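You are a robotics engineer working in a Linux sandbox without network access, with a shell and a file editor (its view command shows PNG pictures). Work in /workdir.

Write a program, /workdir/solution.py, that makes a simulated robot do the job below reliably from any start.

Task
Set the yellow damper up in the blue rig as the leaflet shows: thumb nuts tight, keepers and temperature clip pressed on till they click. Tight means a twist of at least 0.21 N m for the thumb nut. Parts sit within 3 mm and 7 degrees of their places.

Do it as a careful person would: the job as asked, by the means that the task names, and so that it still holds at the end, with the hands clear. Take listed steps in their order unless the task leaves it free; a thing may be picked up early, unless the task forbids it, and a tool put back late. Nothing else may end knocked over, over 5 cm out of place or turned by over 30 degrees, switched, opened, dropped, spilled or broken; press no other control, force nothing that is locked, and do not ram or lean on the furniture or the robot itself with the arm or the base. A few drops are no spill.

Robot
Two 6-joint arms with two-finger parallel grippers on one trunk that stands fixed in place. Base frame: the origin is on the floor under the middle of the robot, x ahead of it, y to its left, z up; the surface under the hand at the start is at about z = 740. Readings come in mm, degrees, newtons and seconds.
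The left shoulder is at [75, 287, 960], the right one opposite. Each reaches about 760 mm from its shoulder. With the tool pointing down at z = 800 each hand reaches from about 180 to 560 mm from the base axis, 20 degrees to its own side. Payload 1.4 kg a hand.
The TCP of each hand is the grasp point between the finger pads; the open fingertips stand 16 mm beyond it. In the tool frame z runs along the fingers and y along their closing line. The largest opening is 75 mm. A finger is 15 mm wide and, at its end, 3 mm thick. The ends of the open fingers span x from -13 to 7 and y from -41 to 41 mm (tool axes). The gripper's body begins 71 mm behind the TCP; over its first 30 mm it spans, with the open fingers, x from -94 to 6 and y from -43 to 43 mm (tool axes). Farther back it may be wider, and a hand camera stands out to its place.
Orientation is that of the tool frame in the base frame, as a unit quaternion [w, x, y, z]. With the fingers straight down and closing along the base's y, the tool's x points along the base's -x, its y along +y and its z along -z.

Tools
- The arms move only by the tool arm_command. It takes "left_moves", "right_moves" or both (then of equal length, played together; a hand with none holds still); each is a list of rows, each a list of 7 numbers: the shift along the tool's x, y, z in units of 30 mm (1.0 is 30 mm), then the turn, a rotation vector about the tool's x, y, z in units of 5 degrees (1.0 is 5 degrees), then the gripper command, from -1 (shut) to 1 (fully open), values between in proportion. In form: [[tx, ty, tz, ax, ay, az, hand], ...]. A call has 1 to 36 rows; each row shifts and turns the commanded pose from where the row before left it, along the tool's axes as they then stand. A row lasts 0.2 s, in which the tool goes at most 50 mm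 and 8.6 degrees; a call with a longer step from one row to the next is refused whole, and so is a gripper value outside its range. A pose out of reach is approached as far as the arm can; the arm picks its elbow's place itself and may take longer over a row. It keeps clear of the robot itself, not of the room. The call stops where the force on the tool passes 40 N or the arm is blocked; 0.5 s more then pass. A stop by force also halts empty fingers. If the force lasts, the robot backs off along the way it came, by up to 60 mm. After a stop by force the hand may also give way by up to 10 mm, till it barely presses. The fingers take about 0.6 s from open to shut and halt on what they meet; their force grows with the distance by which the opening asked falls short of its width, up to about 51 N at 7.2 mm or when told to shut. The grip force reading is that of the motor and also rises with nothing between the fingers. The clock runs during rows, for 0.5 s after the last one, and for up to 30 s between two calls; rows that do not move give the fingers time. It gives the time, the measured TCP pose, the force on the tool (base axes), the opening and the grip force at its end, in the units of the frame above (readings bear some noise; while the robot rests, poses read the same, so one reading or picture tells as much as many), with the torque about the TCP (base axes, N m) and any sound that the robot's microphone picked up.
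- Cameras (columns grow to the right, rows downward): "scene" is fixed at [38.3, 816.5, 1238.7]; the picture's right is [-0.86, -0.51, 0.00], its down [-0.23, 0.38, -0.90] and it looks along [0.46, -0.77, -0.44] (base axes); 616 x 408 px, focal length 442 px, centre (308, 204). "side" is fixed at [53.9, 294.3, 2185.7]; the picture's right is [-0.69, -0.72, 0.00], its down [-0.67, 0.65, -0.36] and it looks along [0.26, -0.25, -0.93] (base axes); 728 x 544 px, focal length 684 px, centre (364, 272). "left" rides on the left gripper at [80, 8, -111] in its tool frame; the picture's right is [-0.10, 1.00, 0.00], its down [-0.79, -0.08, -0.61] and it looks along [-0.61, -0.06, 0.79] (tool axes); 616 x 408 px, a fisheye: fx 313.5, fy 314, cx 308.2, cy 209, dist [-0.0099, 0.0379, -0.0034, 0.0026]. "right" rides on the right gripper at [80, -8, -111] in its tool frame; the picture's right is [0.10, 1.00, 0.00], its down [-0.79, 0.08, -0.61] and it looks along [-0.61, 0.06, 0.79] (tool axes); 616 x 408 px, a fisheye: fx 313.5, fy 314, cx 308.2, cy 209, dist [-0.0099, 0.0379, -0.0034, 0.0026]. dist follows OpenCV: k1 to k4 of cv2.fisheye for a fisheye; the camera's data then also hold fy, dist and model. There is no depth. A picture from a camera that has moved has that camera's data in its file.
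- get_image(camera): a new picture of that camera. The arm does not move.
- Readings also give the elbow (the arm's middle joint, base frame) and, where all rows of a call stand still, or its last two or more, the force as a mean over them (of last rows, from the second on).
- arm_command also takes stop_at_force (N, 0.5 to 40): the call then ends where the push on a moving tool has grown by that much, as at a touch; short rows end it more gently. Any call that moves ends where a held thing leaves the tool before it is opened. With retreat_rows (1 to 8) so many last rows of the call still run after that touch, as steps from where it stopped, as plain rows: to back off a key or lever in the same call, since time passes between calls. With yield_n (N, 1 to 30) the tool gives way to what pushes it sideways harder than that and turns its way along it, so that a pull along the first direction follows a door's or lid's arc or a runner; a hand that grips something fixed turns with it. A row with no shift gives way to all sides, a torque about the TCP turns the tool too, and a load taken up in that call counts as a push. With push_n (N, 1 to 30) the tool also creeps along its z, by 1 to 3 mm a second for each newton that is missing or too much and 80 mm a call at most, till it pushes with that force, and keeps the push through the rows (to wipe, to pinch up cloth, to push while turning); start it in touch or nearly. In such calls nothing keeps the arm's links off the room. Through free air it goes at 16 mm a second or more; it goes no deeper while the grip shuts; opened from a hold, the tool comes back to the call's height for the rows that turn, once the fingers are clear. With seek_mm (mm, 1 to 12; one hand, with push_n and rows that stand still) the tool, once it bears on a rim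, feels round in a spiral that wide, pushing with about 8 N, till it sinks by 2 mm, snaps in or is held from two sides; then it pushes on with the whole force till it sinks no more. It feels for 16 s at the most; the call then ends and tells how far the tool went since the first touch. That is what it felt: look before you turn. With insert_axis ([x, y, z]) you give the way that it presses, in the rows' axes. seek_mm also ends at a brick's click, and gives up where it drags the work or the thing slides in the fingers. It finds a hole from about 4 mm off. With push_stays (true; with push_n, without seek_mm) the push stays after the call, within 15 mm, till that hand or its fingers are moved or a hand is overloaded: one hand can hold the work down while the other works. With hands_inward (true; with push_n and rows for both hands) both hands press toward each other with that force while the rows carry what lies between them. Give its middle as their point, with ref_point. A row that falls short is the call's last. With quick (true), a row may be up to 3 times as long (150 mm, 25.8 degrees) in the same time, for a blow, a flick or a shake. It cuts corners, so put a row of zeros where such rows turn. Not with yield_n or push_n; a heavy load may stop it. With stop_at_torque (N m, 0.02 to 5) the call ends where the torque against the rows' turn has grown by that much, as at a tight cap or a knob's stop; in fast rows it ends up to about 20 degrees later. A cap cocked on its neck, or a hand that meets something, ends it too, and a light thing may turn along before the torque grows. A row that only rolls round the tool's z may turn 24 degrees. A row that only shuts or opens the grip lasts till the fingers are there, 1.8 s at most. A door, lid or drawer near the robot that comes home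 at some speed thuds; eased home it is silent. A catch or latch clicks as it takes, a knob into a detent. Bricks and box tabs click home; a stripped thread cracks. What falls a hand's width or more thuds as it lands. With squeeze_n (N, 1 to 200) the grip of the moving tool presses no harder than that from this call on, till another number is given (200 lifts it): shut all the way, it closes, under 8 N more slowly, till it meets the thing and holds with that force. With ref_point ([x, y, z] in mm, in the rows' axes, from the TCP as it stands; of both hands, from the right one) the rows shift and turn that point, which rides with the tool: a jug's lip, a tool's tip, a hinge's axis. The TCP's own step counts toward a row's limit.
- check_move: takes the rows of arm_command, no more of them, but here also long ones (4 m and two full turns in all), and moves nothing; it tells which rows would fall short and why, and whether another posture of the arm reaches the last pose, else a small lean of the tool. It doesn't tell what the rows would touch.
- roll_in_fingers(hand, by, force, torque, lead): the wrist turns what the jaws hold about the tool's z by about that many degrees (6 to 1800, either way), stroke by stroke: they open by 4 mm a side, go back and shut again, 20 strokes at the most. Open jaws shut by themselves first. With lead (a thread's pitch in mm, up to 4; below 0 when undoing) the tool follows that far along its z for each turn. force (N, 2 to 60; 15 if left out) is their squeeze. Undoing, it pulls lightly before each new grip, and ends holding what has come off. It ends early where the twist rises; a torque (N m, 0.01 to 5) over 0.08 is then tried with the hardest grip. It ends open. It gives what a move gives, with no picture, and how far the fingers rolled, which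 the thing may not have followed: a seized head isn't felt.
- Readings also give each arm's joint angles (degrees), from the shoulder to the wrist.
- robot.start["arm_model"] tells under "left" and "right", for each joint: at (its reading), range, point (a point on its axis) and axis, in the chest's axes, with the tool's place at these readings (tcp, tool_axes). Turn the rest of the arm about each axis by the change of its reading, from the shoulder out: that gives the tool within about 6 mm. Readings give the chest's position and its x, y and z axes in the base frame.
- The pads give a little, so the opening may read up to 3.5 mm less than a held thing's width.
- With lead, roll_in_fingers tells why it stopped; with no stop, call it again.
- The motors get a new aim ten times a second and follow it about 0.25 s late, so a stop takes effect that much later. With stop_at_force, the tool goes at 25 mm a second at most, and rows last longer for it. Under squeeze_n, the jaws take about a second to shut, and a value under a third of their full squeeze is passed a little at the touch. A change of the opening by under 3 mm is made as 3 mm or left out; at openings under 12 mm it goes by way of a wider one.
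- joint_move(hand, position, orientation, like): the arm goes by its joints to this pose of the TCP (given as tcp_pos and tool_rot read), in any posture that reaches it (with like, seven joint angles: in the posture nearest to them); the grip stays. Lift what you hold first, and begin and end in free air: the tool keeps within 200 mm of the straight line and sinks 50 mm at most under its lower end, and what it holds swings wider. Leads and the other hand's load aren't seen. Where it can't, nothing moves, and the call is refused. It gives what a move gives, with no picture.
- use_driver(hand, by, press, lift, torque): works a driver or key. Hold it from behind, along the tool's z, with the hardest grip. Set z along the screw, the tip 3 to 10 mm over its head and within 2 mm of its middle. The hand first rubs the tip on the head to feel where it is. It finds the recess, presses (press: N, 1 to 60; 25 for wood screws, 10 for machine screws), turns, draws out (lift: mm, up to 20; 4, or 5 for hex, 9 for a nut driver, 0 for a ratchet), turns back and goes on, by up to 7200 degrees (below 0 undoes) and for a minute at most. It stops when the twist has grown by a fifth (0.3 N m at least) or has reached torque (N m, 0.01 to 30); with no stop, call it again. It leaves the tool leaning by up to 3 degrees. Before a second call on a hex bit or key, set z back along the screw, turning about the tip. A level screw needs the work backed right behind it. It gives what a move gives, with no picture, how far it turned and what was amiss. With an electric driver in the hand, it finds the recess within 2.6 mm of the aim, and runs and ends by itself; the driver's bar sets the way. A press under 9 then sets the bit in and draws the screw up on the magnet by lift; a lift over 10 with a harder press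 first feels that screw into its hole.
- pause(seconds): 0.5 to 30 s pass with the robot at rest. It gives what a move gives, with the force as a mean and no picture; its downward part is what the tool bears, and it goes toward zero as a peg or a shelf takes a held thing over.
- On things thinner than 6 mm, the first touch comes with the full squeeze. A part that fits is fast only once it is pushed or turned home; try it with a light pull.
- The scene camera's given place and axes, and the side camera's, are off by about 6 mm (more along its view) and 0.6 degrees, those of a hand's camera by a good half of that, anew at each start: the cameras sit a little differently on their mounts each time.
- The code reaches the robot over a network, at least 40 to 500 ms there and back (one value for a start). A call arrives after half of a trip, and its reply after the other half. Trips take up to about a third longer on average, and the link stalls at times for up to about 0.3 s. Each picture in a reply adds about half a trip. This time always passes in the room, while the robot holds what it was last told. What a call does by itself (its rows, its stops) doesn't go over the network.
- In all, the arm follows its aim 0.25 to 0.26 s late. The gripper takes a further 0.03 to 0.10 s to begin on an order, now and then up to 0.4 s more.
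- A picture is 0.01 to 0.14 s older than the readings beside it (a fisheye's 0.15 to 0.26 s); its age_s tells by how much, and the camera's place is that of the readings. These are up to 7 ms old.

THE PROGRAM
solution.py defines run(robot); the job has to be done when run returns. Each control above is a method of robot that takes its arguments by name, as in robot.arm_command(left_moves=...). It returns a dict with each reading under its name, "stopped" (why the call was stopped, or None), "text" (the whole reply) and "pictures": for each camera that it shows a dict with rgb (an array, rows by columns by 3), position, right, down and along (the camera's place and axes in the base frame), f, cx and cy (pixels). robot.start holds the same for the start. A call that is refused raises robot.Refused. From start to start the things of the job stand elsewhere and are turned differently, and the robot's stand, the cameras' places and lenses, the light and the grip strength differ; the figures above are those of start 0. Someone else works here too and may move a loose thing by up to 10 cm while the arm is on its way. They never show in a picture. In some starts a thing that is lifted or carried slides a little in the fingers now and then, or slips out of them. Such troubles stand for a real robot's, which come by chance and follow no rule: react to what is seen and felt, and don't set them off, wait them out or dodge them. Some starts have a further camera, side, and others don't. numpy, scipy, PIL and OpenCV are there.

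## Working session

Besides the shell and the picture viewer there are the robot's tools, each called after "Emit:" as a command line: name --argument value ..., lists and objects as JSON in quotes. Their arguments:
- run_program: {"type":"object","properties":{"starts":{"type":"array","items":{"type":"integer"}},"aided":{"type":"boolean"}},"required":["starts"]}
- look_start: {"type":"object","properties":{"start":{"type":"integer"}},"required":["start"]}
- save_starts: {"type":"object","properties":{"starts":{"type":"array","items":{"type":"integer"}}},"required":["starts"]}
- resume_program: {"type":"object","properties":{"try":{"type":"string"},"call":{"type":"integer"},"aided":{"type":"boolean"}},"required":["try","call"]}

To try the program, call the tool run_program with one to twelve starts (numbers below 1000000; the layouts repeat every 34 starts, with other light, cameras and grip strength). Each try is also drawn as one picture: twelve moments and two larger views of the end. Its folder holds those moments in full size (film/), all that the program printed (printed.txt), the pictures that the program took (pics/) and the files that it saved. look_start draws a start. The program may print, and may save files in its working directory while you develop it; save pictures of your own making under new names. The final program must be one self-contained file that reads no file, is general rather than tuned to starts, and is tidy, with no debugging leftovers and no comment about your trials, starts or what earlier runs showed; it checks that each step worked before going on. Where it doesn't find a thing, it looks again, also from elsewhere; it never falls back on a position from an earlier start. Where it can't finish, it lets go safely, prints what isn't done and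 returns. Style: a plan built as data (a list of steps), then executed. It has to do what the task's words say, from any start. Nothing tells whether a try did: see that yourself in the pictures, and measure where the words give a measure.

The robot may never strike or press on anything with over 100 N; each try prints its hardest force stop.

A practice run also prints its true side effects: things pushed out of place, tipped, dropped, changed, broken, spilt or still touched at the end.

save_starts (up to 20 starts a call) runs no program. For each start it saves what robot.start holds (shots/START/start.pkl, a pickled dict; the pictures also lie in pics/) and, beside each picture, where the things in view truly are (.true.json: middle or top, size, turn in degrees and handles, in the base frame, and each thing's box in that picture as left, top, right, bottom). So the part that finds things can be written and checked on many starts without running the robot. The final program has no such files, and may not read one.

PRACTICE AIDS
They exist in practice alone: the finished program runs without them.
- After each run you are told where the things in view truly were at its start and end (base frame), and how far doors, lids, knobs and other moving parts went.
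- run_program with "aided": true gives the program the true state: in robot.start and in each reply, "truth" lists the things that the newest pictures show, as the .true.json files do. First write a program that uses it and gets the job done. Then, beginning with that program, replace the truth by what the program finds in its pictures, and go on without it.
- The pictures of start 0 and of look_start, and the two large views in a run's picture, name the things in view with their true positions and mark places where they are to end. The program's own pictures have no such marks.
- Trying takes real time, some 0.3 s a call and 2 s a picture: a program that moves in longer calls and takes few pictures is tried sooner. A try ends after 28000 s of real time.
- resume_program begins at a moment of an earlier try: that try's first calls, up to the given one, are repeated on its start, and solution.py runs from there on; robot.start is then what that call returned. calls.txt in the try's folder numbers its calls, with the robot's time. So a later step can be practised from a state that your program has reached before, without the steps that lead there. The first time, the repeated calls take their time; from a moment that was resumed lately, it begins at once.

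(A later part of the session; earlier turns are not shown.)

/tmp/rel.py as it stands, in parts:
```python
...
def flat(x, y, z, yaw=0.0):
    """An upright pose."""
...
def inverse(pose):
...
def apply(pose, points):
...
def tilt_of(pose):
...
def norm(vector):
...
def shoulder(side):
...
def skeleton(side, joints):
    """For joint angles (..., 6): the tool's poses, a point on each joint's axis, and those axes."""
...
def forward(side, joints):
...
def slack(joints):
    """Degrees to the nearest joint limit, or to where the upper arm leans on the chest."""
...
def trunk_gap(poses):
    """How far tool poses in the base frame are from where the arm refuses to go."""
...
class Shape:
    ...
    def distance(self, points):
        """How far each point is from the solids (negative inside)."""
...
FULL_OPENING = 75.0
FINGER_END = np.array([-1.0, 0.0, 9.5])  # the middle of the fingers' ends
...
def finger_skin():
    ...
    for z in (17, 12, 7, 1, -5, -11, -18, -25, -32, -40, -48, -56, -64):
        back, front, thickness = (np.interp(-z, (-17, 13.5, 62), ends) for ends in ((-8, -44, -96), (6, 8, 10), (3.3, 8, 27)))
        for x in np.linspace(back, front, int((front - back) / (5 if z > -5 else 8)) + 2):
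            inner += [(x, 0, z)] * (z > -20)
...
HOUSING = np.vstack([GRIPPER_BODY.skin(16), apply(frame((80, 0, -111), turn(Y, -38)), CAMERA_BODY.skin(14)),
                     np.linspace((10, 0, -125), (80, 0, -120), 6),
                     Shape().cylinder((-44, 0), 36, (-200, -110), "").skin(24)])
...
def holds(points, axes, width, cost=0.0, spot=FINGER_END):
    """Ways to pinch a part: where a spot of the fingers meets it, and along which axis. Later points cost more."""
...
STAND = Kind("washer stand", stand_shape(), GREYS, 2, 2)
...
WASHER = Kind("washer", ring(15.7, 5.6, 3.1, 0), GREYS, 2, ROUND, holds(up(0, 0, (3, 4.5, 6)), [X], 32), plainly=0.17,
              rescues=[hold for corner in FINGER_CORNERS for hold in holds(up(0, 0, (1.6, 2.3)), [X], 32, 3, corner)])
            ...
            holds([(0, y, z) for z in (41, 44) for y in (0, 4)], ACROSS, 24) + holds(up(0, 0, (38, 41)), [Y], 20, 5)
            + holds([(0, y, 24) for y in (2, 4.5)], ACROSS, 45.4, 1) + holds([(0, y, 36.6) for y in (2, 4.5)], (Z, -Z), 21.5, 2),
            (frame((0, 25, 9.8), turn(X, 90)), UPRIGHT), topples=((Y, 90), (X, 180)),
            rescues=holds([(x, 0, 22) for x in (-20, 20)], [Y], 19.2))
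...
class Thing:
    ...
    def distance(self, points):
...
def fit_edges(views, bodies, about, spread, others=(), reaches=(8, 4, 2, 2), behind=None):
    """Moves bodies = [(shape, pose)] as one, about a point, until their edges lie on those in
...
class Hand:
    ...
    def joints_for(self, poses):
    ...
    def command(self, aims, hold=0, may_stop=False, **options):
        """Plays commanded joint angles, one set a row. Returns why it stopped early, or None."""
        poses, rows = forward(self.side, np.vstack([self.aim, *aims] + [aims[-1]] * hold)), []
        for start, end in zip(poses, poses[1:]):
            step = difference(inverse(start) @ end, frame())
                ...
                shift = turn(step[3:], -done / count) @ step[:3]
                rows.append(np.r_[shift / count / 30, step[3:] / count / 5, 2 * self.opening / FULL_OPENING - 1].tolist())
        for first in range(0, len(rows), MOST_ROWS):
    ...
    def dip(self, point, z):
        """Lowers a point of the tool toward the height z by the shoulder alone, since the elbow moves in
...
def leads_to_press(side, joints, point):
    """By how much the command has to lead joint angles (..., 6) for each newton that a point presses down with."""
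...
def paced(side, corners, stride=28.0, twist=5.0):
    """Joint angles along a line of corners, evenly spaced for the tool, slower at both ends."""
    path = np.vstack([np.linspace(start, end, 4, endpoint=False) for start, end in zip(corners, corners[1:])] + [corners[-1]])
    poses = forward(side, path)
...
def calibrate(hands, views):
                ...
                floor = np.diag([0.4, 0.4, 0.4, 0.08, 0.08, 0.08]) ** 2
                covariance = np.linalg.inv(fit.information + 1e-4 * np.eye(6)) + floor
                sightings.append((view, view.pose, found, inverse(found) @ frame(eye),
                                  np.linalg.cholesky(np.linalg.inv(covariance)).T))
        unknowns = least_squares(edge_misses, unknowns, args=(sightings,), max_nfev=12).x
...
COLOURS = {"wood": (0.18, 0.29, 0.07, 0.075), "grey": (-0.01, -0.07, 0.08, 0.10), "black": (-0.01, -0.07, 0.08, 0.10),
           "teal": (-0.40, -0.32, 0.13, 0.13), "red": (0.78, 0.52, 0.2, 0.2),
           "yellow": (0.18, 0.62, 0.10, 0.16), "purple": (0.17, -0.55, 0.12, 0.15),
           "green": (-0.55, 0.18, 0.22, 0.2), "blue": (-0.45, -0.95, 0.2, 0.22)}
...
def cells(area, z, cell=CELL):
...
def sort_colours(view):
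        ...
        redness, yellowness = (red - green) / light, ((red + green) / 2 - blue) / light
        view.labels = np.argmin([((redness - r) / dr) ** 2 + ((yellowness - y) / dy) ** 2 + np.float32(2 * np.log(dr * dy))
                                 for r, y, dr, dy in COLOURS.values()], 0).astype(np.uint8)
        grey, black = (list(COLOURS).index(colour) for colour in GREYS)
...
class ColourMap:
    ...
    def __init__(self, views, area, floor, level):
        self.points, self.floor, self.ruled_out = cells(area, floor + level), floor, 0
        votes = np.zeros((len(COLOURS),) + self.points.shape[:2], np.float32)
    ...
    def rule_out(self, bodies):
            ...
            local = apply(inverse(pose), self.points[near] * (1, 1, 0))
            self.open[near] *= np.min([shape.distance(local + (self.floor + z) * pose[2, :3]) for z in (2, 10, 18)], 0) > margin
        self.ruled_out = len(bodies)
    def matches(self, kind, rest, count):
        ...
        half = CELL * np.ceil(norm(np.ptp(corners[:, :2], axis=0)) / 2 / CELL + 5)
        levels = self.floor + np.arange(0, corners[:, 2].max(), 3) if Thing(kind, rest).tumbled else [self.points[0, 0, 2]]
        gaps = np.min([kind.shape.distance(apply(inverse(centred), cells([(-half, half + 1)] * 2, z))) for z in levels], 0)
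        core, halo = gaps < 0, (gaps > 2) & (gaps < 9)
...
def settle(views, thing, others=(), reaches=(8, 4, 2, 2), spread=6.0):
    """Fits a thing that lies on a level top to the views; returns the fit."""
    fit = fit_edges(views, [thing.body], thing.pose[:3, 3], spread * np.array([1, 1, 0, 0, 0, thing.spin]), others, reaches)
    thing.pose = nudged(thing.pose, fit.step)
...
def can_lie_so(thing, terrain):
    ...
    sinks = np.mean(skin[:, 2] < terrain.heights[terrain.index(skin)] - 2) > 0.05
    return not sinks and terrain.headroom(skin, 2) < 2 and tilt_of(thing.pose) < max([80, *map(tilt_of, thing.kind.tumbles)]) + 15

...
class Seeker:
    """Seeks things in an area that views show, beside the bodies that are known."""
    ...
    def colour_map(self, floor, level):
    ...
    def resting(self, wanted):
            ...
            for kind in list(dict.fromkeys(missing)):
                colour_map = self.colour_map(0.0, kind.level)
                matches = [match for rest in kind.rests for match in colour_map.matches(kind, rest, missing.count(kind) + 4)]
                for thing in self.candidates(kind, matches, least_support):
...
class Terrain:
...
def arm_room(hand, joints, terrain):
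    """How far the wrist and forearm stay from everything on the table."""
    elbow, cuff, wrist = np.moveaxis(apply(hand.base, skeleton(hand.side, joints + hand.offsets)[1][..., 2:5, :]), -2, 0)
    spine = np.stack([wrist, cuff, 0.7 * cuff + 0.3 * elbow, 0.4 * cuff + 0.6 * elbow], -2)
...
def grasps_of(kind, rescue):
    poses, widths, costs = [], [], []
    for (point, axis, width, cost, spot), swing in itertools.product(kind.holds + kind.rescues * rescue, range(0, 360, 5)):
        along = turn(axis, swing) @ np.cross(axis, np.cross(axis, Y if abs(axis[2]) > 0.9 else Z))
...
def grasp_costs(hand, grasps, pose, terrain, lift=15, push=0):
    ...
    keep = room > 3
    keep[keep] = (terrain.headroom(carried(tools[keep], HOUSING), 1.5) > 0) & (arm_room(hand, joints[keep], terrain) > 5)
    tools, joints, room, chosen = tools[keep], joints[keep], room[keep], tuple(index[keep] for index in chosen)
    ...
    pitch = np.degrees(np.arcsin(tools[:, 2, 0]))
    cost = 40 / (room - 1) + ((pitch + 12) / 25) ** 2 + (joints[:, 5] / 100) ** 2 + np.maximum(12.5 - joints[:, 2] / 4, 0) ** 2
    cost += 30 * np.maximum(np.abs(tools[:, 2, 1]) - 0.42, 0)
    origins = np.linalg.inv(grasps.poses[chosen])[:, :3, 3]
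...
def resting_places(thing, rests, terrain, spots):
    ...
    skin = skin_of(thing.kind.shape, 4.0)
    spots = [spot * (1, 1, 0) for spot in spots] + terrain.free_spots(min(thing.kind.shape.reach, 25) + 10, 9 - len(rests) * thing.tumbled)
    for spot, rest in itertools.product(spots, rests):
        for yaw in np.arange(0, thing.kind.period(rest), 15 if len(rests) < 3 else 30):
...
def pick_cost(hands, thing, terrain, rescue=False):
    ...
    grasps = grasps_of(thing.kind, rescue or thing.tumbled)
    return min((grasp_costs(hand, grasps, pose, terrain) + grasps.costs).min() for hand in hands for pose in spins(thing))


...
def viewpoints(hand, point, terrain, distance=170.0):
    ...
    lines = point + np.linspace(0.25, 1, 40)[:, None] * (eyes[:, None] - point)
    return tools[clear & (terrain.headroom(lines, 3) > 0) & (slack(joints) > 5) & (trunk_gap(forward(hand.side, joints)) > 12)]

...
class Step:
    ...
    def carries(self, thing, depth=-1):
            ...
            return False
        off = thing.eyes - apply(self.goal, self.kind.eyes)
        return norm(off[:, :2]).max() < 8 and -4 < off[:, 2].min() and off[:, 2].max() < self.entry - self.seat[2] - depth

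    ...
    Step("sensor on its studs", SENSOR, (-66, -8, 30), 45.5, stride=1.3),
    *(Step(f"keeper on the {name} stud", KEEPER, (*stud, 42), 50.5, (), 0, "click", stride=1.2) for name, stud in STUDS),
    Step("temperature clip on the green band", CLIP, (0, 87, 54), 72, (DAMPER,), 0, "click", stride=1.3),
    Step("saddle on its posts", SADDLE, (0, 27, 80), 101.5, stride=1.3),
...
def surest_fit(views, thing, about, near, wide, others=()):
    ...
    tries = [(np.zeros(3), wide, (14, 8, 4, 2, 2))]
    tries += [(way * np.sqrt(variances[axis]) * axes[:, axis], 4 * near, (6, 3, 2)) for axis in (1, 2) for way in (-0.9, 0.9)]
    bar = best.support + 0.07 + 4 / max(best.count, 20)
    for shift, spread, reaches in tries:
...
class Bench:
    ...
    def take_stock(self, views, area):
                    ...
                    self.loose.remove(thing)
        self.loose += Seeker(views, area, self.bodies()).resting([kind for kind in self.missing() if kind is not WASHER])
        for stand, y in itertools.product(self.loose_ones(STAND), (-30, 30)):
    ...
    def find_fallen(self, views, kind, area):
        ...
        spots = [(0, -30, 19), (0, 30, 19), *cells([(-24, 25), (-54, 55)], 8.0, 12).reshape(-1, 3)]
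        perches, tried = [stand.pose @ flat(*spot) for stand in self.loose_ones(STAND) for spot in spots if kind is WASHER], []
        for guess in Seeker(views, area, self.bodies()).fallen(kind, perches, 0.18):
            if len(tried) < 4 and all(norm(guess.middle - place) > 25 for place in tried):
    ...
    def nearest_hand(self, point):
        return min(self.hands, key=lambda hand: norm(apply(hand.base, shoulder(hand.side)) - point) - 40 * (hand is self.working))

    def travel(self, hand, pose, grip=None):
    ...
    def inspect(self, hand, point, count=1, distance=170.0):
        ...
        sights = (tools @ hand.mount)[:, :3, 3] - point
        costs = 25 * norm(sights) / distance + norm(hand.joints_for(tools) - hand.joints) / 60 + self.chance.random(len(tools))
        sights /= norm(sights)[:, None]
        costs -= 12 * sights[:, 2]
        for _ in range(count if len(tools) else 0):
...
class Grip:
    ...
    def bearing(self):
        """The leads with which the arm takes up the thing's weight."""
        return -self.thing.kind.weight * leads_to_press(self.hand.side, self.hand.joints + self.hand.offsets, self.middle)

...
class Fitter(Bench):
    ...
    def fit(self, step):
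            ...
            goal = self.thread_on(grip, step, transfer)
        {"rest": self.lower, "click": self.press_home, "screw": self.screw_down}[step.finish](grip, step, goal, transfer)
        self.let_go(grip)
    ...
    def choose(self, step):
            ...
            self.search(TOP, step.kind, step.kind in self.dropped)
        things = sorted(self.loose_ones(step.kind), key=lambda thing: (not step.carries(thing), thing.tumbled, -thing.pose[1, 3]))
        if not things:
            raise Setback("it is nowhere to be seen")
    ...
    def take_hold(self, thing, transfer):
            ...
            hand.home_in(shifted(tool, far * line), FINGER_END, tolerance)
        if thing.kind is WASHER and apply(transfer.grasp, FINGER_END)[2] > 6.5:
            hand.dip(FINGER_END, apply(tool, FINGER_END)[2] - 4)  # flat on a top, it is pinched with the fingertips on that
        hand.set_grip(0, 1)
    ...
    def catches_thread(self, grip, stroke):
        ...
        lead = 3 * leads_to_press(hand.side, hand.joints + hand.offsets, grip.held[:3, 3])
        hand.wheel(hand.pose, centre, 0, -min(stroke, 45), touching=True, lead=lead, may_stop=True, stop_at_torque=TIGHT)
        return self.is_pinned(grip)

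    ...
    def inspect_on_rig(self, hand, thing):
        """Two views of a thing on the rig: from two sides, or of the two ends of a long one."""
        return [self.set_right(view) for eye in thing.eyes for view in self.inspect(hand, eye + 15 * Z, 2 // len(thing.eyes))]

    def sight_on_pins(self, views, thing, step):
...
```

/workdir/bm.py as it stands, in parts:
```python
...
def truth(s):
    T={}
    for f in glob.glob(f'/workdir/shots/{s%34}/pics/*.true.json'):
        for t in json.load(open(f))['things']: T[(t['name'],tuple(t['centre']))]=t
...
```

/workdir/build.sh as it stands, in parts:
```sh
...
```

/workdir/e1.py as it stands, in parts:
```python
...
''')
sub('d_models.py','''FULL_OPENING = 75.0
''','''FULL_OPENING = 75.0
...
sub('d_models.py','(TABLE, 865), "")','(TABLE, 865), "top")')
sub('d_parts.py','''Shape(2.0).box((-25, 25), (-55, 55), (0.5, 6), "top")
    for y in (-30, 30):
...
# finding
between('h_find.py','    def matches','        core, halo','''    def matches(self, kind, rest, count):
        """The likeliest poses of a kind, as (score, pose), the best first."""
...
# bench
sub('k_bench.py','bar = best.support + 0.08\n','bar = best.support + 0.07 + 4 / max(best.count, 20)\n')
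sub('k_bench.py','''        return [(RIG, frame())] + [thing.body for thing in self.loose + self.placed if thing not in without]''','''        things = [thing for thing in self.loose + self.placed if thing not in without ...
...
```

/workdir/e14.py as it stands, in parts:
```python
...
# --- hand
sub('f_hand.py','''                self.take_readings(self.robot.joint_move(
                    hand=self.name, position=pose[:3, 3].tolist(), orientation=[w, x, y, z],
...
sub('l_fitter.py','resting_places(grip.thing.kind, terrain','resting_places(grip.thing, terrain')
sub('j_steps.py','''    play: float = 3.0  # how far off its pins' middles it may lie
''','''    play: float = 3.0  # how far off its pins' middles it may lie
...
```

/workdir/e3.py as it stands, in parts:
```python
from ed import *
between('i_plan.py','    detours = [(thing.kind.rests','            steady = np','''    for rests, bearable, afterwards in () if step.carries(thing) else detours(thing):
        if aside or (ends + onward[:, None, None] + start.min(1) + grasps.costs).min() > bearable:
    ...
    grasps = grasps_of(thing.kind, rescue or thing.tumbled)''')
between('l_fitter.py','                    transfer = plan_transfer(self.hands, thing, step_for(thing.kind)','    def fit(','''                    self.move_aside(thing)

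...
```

```bash
cd /workdir && cat > /tmp/p.py <<'E'
import sys;sys.path.insert(0,'/workdir')
from ed import *
sub('d_models.py','''        back, front, thickness = (np.interp(-z, (-17, 13.5, 62), ends) for ends in ((-8, -44, -96), (6, 8, 10), (3.3, 8, 27)))''',
'''        back, front, thickness = (np.interp(-z, (-17, 13.5, 62), ends)
                                  for ends in ((-8, -44, -96), (6, 8, 10), (3.3, 8, 27)))''')
sub('d_parts.py','''45.4, 1) + holds([(0, y, 36.6)''','''45.4, 1)
            + holds([(0, y, 36.6)''')
sub('f_hand.py','''                rows.append(np.r_[shift / count / 30, step[3:] / count / 5, 2 * self.opening / FULL_OPENING - 1].tolist())''',
'''                rows.append(np.r_[shift / count / 30, step[3:] / count / 5, grip].tolist())''')
sub('f_hand.py','''        poses, rows = forward(self.side, np.vstack([self.aim, *aims] + [aims[-1]] * hold)), []
''','''        poses = forward(self.side, np.vstack([self.aim, *aims] + [aims[-1]] * hold))
        rows, grip = [], 2 * self.opening / FULL_OPENING - 1
''')
sub('f_hand.py','''    path = np.vstack([np.linspace(start, end, 4, endpoint=False) for start, end in zip(corners, corners[1:])] + [corners[-1]])''',
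'''    legs = [np.linspace(start, end, 4, endpoint=False) for start, end in zip(corners, corners[1:])]
    path = np.vstack([*legs, corners[-1]])''')
sub('h_find.py','''        view.labels = np.argmin([((redness - r) / dr) ** 2 + ((yellowness - y) / dy) ** 2 + np.float32(2 * np.log(dr * dy))
                                 for r, y, dr, dy in COLOURS.values()], 0).astype(np.uint8)''',
'''        misfits = [((redness - r) / dr) ** 2 + ((yellowness - y) / dy) ** 2 + np.float32(2 * np.log(dr * dy))
                   for r, y, dr, dy in COLOURS.values()]
        view.labels = np.argmin(misfits, 0).astype(np.uint8)''')
sub('h_find.py','''            self.open[near] *= np.min([shape.distance(local + (self.floor + z) * pose[2, :3]) for z in (2, 10, 18)], 0) > margin''',
'''            gaps = [shape.distance(local + (self.floor + z) * pose[2, :3]) for z in (2, 10, 18)]
            self.open[near] *= np.min(gaps, 0) > margin''')
sub('h_find.py','''        levels = self.floor + np.arange(0, corners[:, 2].max(), 3) if Thing(kind, rest).tumbled else [self.points[0, 0, 2]]
        gaps = np.min([kind.shape.distance(apply(inverse(centred), cells([(-half, half + 1)] * 2, z))) for z in levels], 0)''',
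'''        levels = np.arange(0, corners[:, 2].max(), 3) if Thing(kind, rest).tumbled else [self.level]
        slices = [cells([(-half, half + 1)] * 2, self.floor + z) for z in levels]
        gaps = np.min([kind.shape.distance(apply(inverse(centred), points)) for points in slices], 0)''')
sub('h_find.py','''        self.points, self.floor, self.ruled_out = cells(area, floor + level), floor, 0''','''        self.points, self.floor, self.level, self.ruled_out = cells(area, floor + level), floor, level, 0''')
sub('h_find.py','''    fit = fit_edges(views, [thing.body], thing.pose[:3, 3], spread * np.array([1, 1, 0, 0, 0, thing.spin]), others, reaches)''',
'''    spreads = spread * np.array([1, 1, 0, 0, 0, thing.spin])
    fit = fit_edges(views, [thing.body], thing.pose[:3, 3], spreads, others, reaches)''')
sub('h_find.py','''    return not sinks and terrain.headroom(skin, 2) < 2 and tilt_of(thing.pose) < max([80, *map(tilt_of, thing.kind.tumbles)]) + 15''',
'''    most_tilt = max([80, *map(tilt_of, thing.kind.tumbles)]) + 15
    return not sinks and terrain.headroom(skin, 2) < 2 and tilt_of(thing.pose) < most_tilt''')
sub('h_find.py','''                colour_map = self.colour_map(0.0, kind.level)
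                matches = [match for rest in kind.rests for match in colour_map.matches(kind, rest, missing.count(kind) + 4)]''',
'''                colour_map, count = self.colour_map(0.0, kind.level), missing.count(kind) + 4
                matches = [match for rest in kind.rests for match in colour_map.matches(kind, rest, count)]''')
sub('i_plan.py','''    elbow, cuff, wrist = np.moveaxis(apply(hand.base, skeleton(hand.side, joints + hand.offsets)[1][..., 2:5, :]), -2, 0)''',
'''    points = apply(hand.base, skeleton(hand.side, joints + hand.offsets)[1])
    elbow, cuff, wrist = np.moveaxis(points[..., 2:5, :], -2, 0)''')
sub('i_plan.py','''    poses, widths, costs = [], [], []
    for (point, axis, width, cost, spot), swing in itertools.product(kind.holds + kind.rescues * rescue, range(0, 360, 5)):''',
'''    ways, poses, widths, costs = kind.holds + kind.rescues * rescue, [], [], []
    for (point, axis, width, cost, spot), swing in itertools.product(ways, range(0, 360, 5)):''')
sub('i_plan.py','''    keep[keep] = (terrain.headroom(carried(tools[keep], HOUSING), 1.5) > 0) & (arm_room(hand, joints[keep], terrain) > 5)''',
'''    keep[keep] = arm_room(hand, joints[keep], terrain) > 5
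    keep[keep] = terrain.headroom(carried(tools[keep], HOUSING), 1.5) > 0''')
sub('i_plan.py','''    cost = 40 / (room - 1) + ((pitch + 12) / 25) ** 2 + (joints[:, 5] / 100) ** 2 + np.maximum(12.5 - joints[:, 2] / 4, 0) ** 2
    cost += 30 * np.maximum(np.abs(tools[:, 2, 1]) - 0.42, 0)''',
'''    cost = 40 / (room - 1) + (joints[:, 5] / 100) ** 2 + np.maximum(12.5 - joints[:, 2] / 4, 0) ** 2
    cost += ((pitch + 12) / 25) ** 2 + 30 * np.maximum(np.abs(tools[:, 2, 1]) - 0.42, 0)''')
sub('i_plan.py','''    spots = [spot * (1, 1, 0) for spot in spots] + terrain.free_spots(min(thing.kind.shape.reach, 25) + 10, 9 - len(rests) * thing.tumbled)
    for spot, rest in itertools.product(spots, rests):''',
'''    free = terrain.free_spots(min(thing.kind.shape.reach, 25) + 10, 9 - len(rests) * thing.tumbled)
    for spot, rest in itertools.product([spot * (1, 1, 0) for spot in spots] + free, rests):''')
sub('i_plan.py','''    return min((grasp_costs(hand, grasps, pose, terrain) + grasps.costs).min() for hand in hands for pose in spins(thing))''',
'''    return min((grasp_costs(hand, grasps, pose, terrain) + grasps.costs).min()
               for hand in hands for pose in spins(thing))''')
sub('i_plan.py','''    return tools[clear & (terrain.headroom(lines, 3) > 0) & (slack(joints) > 5) & (trunk_gap(forward(hand.side, joints)) > 12)]''',
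'''    clear &= (slack(joints) > 5) & (trunk_gap(forward(hand.side, joints)) > 12)
    return tools[clear & (terrain.headroom(lines, 3) > 0)]''')
sub('j_steps.py','''        off = thing.eyes - apply(self.goal, self.kind.eyes)
        return norm(off[:, :2]).max() < 8 and -4 < off[:, 2].min() and off[:, 2].max() < self.entry - self.seat[2] - depth''',
'''        off, highest = thing.eyes - apply(self.goal, self.kind.eyes), self.entry - self.seat[2] - depth
        return norm(off[:, :2]).max() < 8 and -4 < off[:, 2].min() and off[:, 2].max() < highest''')
sub('j_steps.py','''stride=1.2) for name, stud in STUDS),''','''stride=1.2)
      for name, stud in STUDS),''')
sub('k_bench.py',''' 4 * near, (6, 3, 2)) for axis in (1, 2)''',''' 4 * near, (6, 3, 2))
              for axis in (1, 2)''')
sub('k_bench.py','''        self.loose += Seeker(views, area, self.bodies()).resting([kind for kind in self.missing() if kind is not WASHER])''',
'''        on_table = [kind for kind in self.missing() if kind is not WASHER]
        self.loose += Seeker(views, area, self.bodies()).resting(on_table)''')
sub('k_bench.py','''        perches, tried = [stand.pose @ flat(*spot) for stand in self.loose_ones(STAND) for spot in spots if kind is WASHER], []
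''','''        perches = [stand.pose @ flat(*spot) for stand in self.loose_ones(STAND) for spot in spots if kind is WASHER]
        tried = []
''')
sub('k_bench.py','''        return min(self.hands, key=lambda hand: norm(apply(hand.base, shoulder(hand.side)) - point) - 40 * (hand is self.working))''',
'''        return min(self.hands,
                   key=lambda hand: norm(apply(hand.base, shoulder(hand.side)) - point) - 40 * (hand is self.working))''')
sub('k_bench.py','''        costs = 25 * norm(sights) / distance + norm(hand.joints_for(tools) - hand.joints) / 60 + self.chance.random(len(tools))
        sights /= norm(sights)[:, None]
        costs -= 12 * sights[:, 2]''','''        costs = 25 * norm(sights) / distance + norm(hand.joints_for(tools) - hand.joints) / 60
        sights /= norm(sights)[:, None]
        costs += self.chance.random(len(tools)) - 12 * sights[:, 2]''')
sub('l_fitter.py','''        return -self.thing.kind.weight * leads_to_press(self.hand.side, self.hand.joints + self.hand.offsets, self.middle)''',
'''        hand = self.hand
        return -self.thing.kind.weight * leads_to_press(hand.side, hand.joints + hand.offsets, self.middle)''')
sub('l_fitter.py','''        {"rest": self.lower, "click": self.press_home, "screw": self.screw_down}[step.finish](grip, step, goal, transfer)''',
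'''        finish = {"rest": self.lower, "click": self.press_home, "screw": self.screw_down}[step.finish]
        finish(grip, step, goal, transfer)''')
sub('l_fitter.py','''sorted(self.loose_ones(step.kind), key=''','''sorted(self.loose_ones(step.kind),
                        key=''')
sub('l_fitter.py','''        if thing.kind is WASHER and apply(transfer.grasp, FINGER_END)[2] > 6.5:
            hand.dip(FINGER_END, apply(tool, FINGER_END)[2] - 4)  # flat on a top, it is pinched with the fingertips on that''',
'''        if thing.kind is WASHER and apply(transfer.grasp, FINGER_END)[2] > 6.5:
            hand.dip(FINGER_END, apply(tool, FINGER_END)[2] - 4)  # the fingertips rest on what it lies flat on''')
sub('l_fitter.py','''-min(stroke, 45), touching=True, lead=lead, may_stop''','''-min(stroke, 45), touching=True, lead=lead,
                   may_stop''')
sub('l_fitter.py','''        return [self.set_right(view) for eye in thing.eyes for view in''','''        return [self.set_right(view) for eye in thing.eyes
                for view in''')
sub('g_calibrate.py','''                covariance = np.linalg.inv(fit.information''','''                doubt = np.linalg.inv(fit.information''')
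sub('g_calibrate.py','np.linalg.inv(covariance)','np.linalg.inv(doubt)')
E
python /tmp/p.py; python mk.py release /tmp/rel.py; python lint.py /tmp/rel.py; grep -n '.\{121,\}' /tmp/rel.py; python bm.py redo '047_start10[01]' | cut -c1-100; python t_f3.py 156 | cut -c1-150
```

```text
once: ['numpy', '__post_init__', 'run']
2274 lines; over 120: 0 max 120
runs/047_start100 [515.   77.8] missing [] bad [] leaflet [(array([179.,  55.]), -8)]
runs/047_start101 [515.  177.8] missing [] bad [] leaflet [(array([157.,  56.]), -6)]
047_start111 [ -54.  -250.8   14. ] 7 [(array([  37., -114.,   29.]), 90), (array([  39., -113.,   29.]), 90), (array([ -54., -251.,    7.]), 0), (arr
   made out [(array([ -53.54, -251.86,   15.24]), 44, 0.53), (array([ -53.56, -250.2 ,   14.65]), 90, 0.17), (array([ -53.54, -251.86,   15.24]), 44, 
  -> (array([ -53.55, -251.13,   14.47]), np.float64(43.77571134764061)) 5s
045_start45 [ 93.  188.2   1. ] 7 [(array([ 94., 189.,   2.]), 0), (array([-34., 202.,  16.]), 0)] 1s
   made out [(array([ 92.7 , 188.71,   2.04]), 0, 0.6), (array([ 92.71, 188.71,   2.04]), 0, 0.6)]
  -> (array([ 92.7 , 188.71,   1.5 ]), np.float64(1.2074182697257333e-06)) 2s
045_start62 [106.  -13.8  20. ] 28 [(array([106.,  -4.,  32.]), 141)] 3s
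   made out [(array([105.36,  -4.62,  31.46]), 142, 0.53), (array([ 13.66, -42.91,  73.3 ]), 91, 0.0), (array([105.35,  -4.64,  31.48]), 142, 0.53), (
  -> (array([105.7 , -13.56,  20.  ]), np.float64(142.0323983891737)) 8s
```

```bash
cd /workdir && cat >> t_f3.py <<'E'
    if x:
        step=next(s for s in STEPS if s.kind is kind);b.loose.append(x);t0=time.process_time();p=plan_transfer(b.hands,x,step,b.terrain(x),rescue=True)
        print('  plan',p and (p.cost,p.final,p.hand.name,p.target[:3,3],tilt_of(p.target),apply(p.grasp,FINGER_END)),'%.0fs'%(time.process_time()-t0))
E
python t_f3.py 013 | grep -v "made out" | cut -c1-190
```

```text
047_start107 [-144.  -283.8   42. ] 7 [(array([-138., -282.,   13.]), 0), (array([-138., -282.,   13.]), 0), (array([-138., -282.,   13.]), 0), (array([-138., -282.,   13.]), 0), (array([-13
  -> (array([-143.99, -283.43,   41.63]), np.float64(17.50635128494505)) 11s
  plan None 1s
047_start111 [ -54.  -250.8   14. ] 7 [(array([  37., -114.,   29.]), 90), (array([  39., -113.,   29.]), 90), (array([ -54., -251.,    7.]), 0), (array([ -53., -252.,   15.]), 90), (array([
  -> (array([ -53.55, -251.13,   14.47]), np.float64(43.77571134764061)) 5s
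  plan None 21s
047_start108 [ 70.  189.2   9. ] 7 [(array([ 38., 168.,  16.]), 0), (array([ 14., 300.,  10.]), 0), (array([ 14., 300.,  10.]), 0), (array([ 14., 300.,  10.]), 0), (array([ 38., 184.,  16.])
  -> (array([ 65.06, 194.95,   7.39]), np.float64(40.599895715708875)) 1s
  plan (np.float64(34.97724621321493), np.True_, 'left', array([  0., 147.,  80.]), np.float64(0.0), array([-4.26,  0.  , 10.21])) 2s/workdir/sol.py:1496: RuntimeWarning: invalid value encountered in arcsin
  costs += np.maximum(-np.degrees(np.arcsin(grasps.poses[..., 2, 0])) - 35, 0) / 2  # the camera sees the part edge-on
```

```bash
cd /workdir && python - <<'E'
from ed import *
sub('i_plan.py','''np.maximum(-np.degrees(np.arcsin(grasps.poses[..., 2, 0])) - 35, 0) / 2  # the camera sees the part edge-on''','''38 * np.maximum(-grasps.poses[..., 2, 0] - 0.58, 0)  # so pitched, the camera sees the part edge-on''')
E
./build.sh; grep -n "arcsin\|arccos" src/*.py | cut -c1-140; python t_f3.py 013 | grep  "plan" | cut -c1-190
```

```text
src/a_geom.py:70:    return np.degrees(np.arccos(np.clip(pose[2, 2], -1, 1)))
src/b_arm.py:53:    q5 = np.arccos(np.clip(-side * dot(z, np.cross(Z, out)), -1, 1))
src/b_arm.py:56:    bend = np.arccos(np.clip(cosine, -1, 1)) - np.maximum(cosine - 1, 0)
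src/i_plan.py:101:    pitch = np.degrees(np.arcsin(tools[:, 2, 0]))
src/l_fitter.py:153:                     -np.degrees(np.arcsin((thing.pose @ transfer.grasp)[2, 0])), "at", apply(transfer.grasp, FINGER_END
  plan (np.float64(4.734492348304322), np.True_, 'right', array([   0., -103.,   20.]), np.float64(0.0), array([ 0.,  0., 36.])) 1s
  plan None 22s
  plan (np.float64(32.37694212060764), np.True_, 'left', array([  0., 147.,  80.]), np.float64(0.0), array([-4.26,  0.  , 10.21])) 2s
```

```bash
cd /workdir && cat > /tmp/q.py <<'E'
import sys;sys.path.insert(0,'/workdir')
from fv import *
exec(open('/workdir/t_r.py').read().split('for d,c,kind')[0].split('\n',1)[1])
d='047_start111';b=rest('runs/%s/c3.pkl'%d);b.loose.remove(b.loose_ones(SPACER)[0]);V=pics(b,d,209,242);P=np.array((-54,-250.8,14))
V=[v for v in V if v.sees(P[None])[0]];V.sort(key=lambda v:norm(v.pose[:3,3]-P));V=[b.set_right(v) for v in V[:3]]
x=b.make_out(V,Thing(SPACER,flat(-54,-251,0)),[]);print(x.pose);pickle.dump(x.pose,open('/tmp/sp.pkl','wb'));T=b.terrain()
for h in b.hands: audit(h,grasps_of(SPACER,True),x.pose,T)
print(pick_cost(b.hands,x,T,True),[(t.kind.name,t.pose[:2,3].round()) for t in b.loose if t.distance(x.middle)<120])
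grid([crop(v,P,[x.body],60,3) for v in V],3)
E
python /tmp/q.py
```

```text
[[   0.44    0.9     0.    -53.57]
 [  -0.65    0.32   -0.69 -246.99]
 [  -0.62    0.3     0.72   10.15]
 [   0.      0.      0.      1.  ]]
left slack 19.3 H6 23.6 H1 23.6 arm 118.3 F 5.1 zz -0.74 roll 0.30 [ 60.  67.  57.  13.  97. -21.]
left slack 24.2 H6 19.0 H1 19.1 arm 111.1 F 5.0 zz -0.68 roll 0.30 [ 59.  64.  66.   1.  95. -22.]
left slack 12.3 H6 27.8 H1 27.8 arm 124.3 F 5.1 zz -0.79 roll 0.30 [ 60.  73.  43.  26.  99. -20.]
left slack 12.8 H6 26.3 H1 26.3 arm 122.9 F 3.7 zz -0.79 roll 0.30 [ 60.  73.  44.  25.  99. -20.]
right slack 34.9 H6 31.6 H1 36.2 arm 100.0 F 10.9 zz -0.99 roll 0.13 [  2.  31. 118.  25.  85.  83.]
right slack 37.4 H6 30.1 H1 30.1 arm 94.8 F 10.4 zz -0.98 roll 0.13 [ -0.  33. 117.  25.  80.  81.]
right slack 30.3 H6 33.7 H1 37.1 arm 91.1 F 9.9 zz -0.97 roll -0.13 [ 11.  29. 119.  25.  76. -88.]
right slack 39.9 H6 23.5 H1 28.6 arm 88.3 F 9.9 zz -0.97 roll 0.13 [ -3.  34. 116.  26.  75.  78.]
2.3381290002652397 [('sensor', array([-136.,  -47.])), ('saddle', array([ -68., -331.])), ('weight', array([-152., -227.]))]
```

View /workdir/v/a.png

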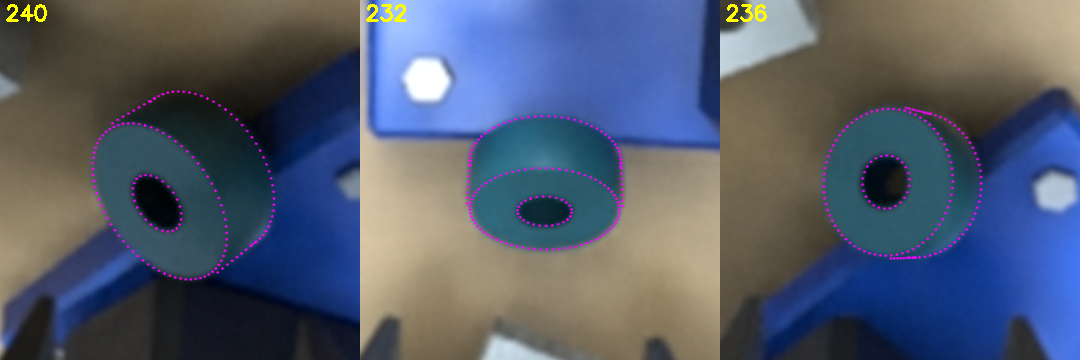

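```bash
cd /workdir && cat > drops.py <<'E'
DROPS={104:{4:5,8:4,12:8},107:{1:6,6:5,9:6,15:9},108:{7:10,10:10,14:4},110:{6:9,9:3,11:4},111:{3:8,7:2,10:8,13:10},
112:{0:8,5:3,12:6,17:8},113:{2:9,9:7,14:9},114:{4:8,7:7,13:3},115:{1:3,10:5,15:4},116:{3:4,8:10,11:7,16:10},117:{6:3,9:10,12:10},118:{5:10,10:3,13:6,14:6}}
E
rm -rf src_bak8; cp -r src src_bak8; python mk.py drops; python -c "import solution"
```

```text
(no output)
```

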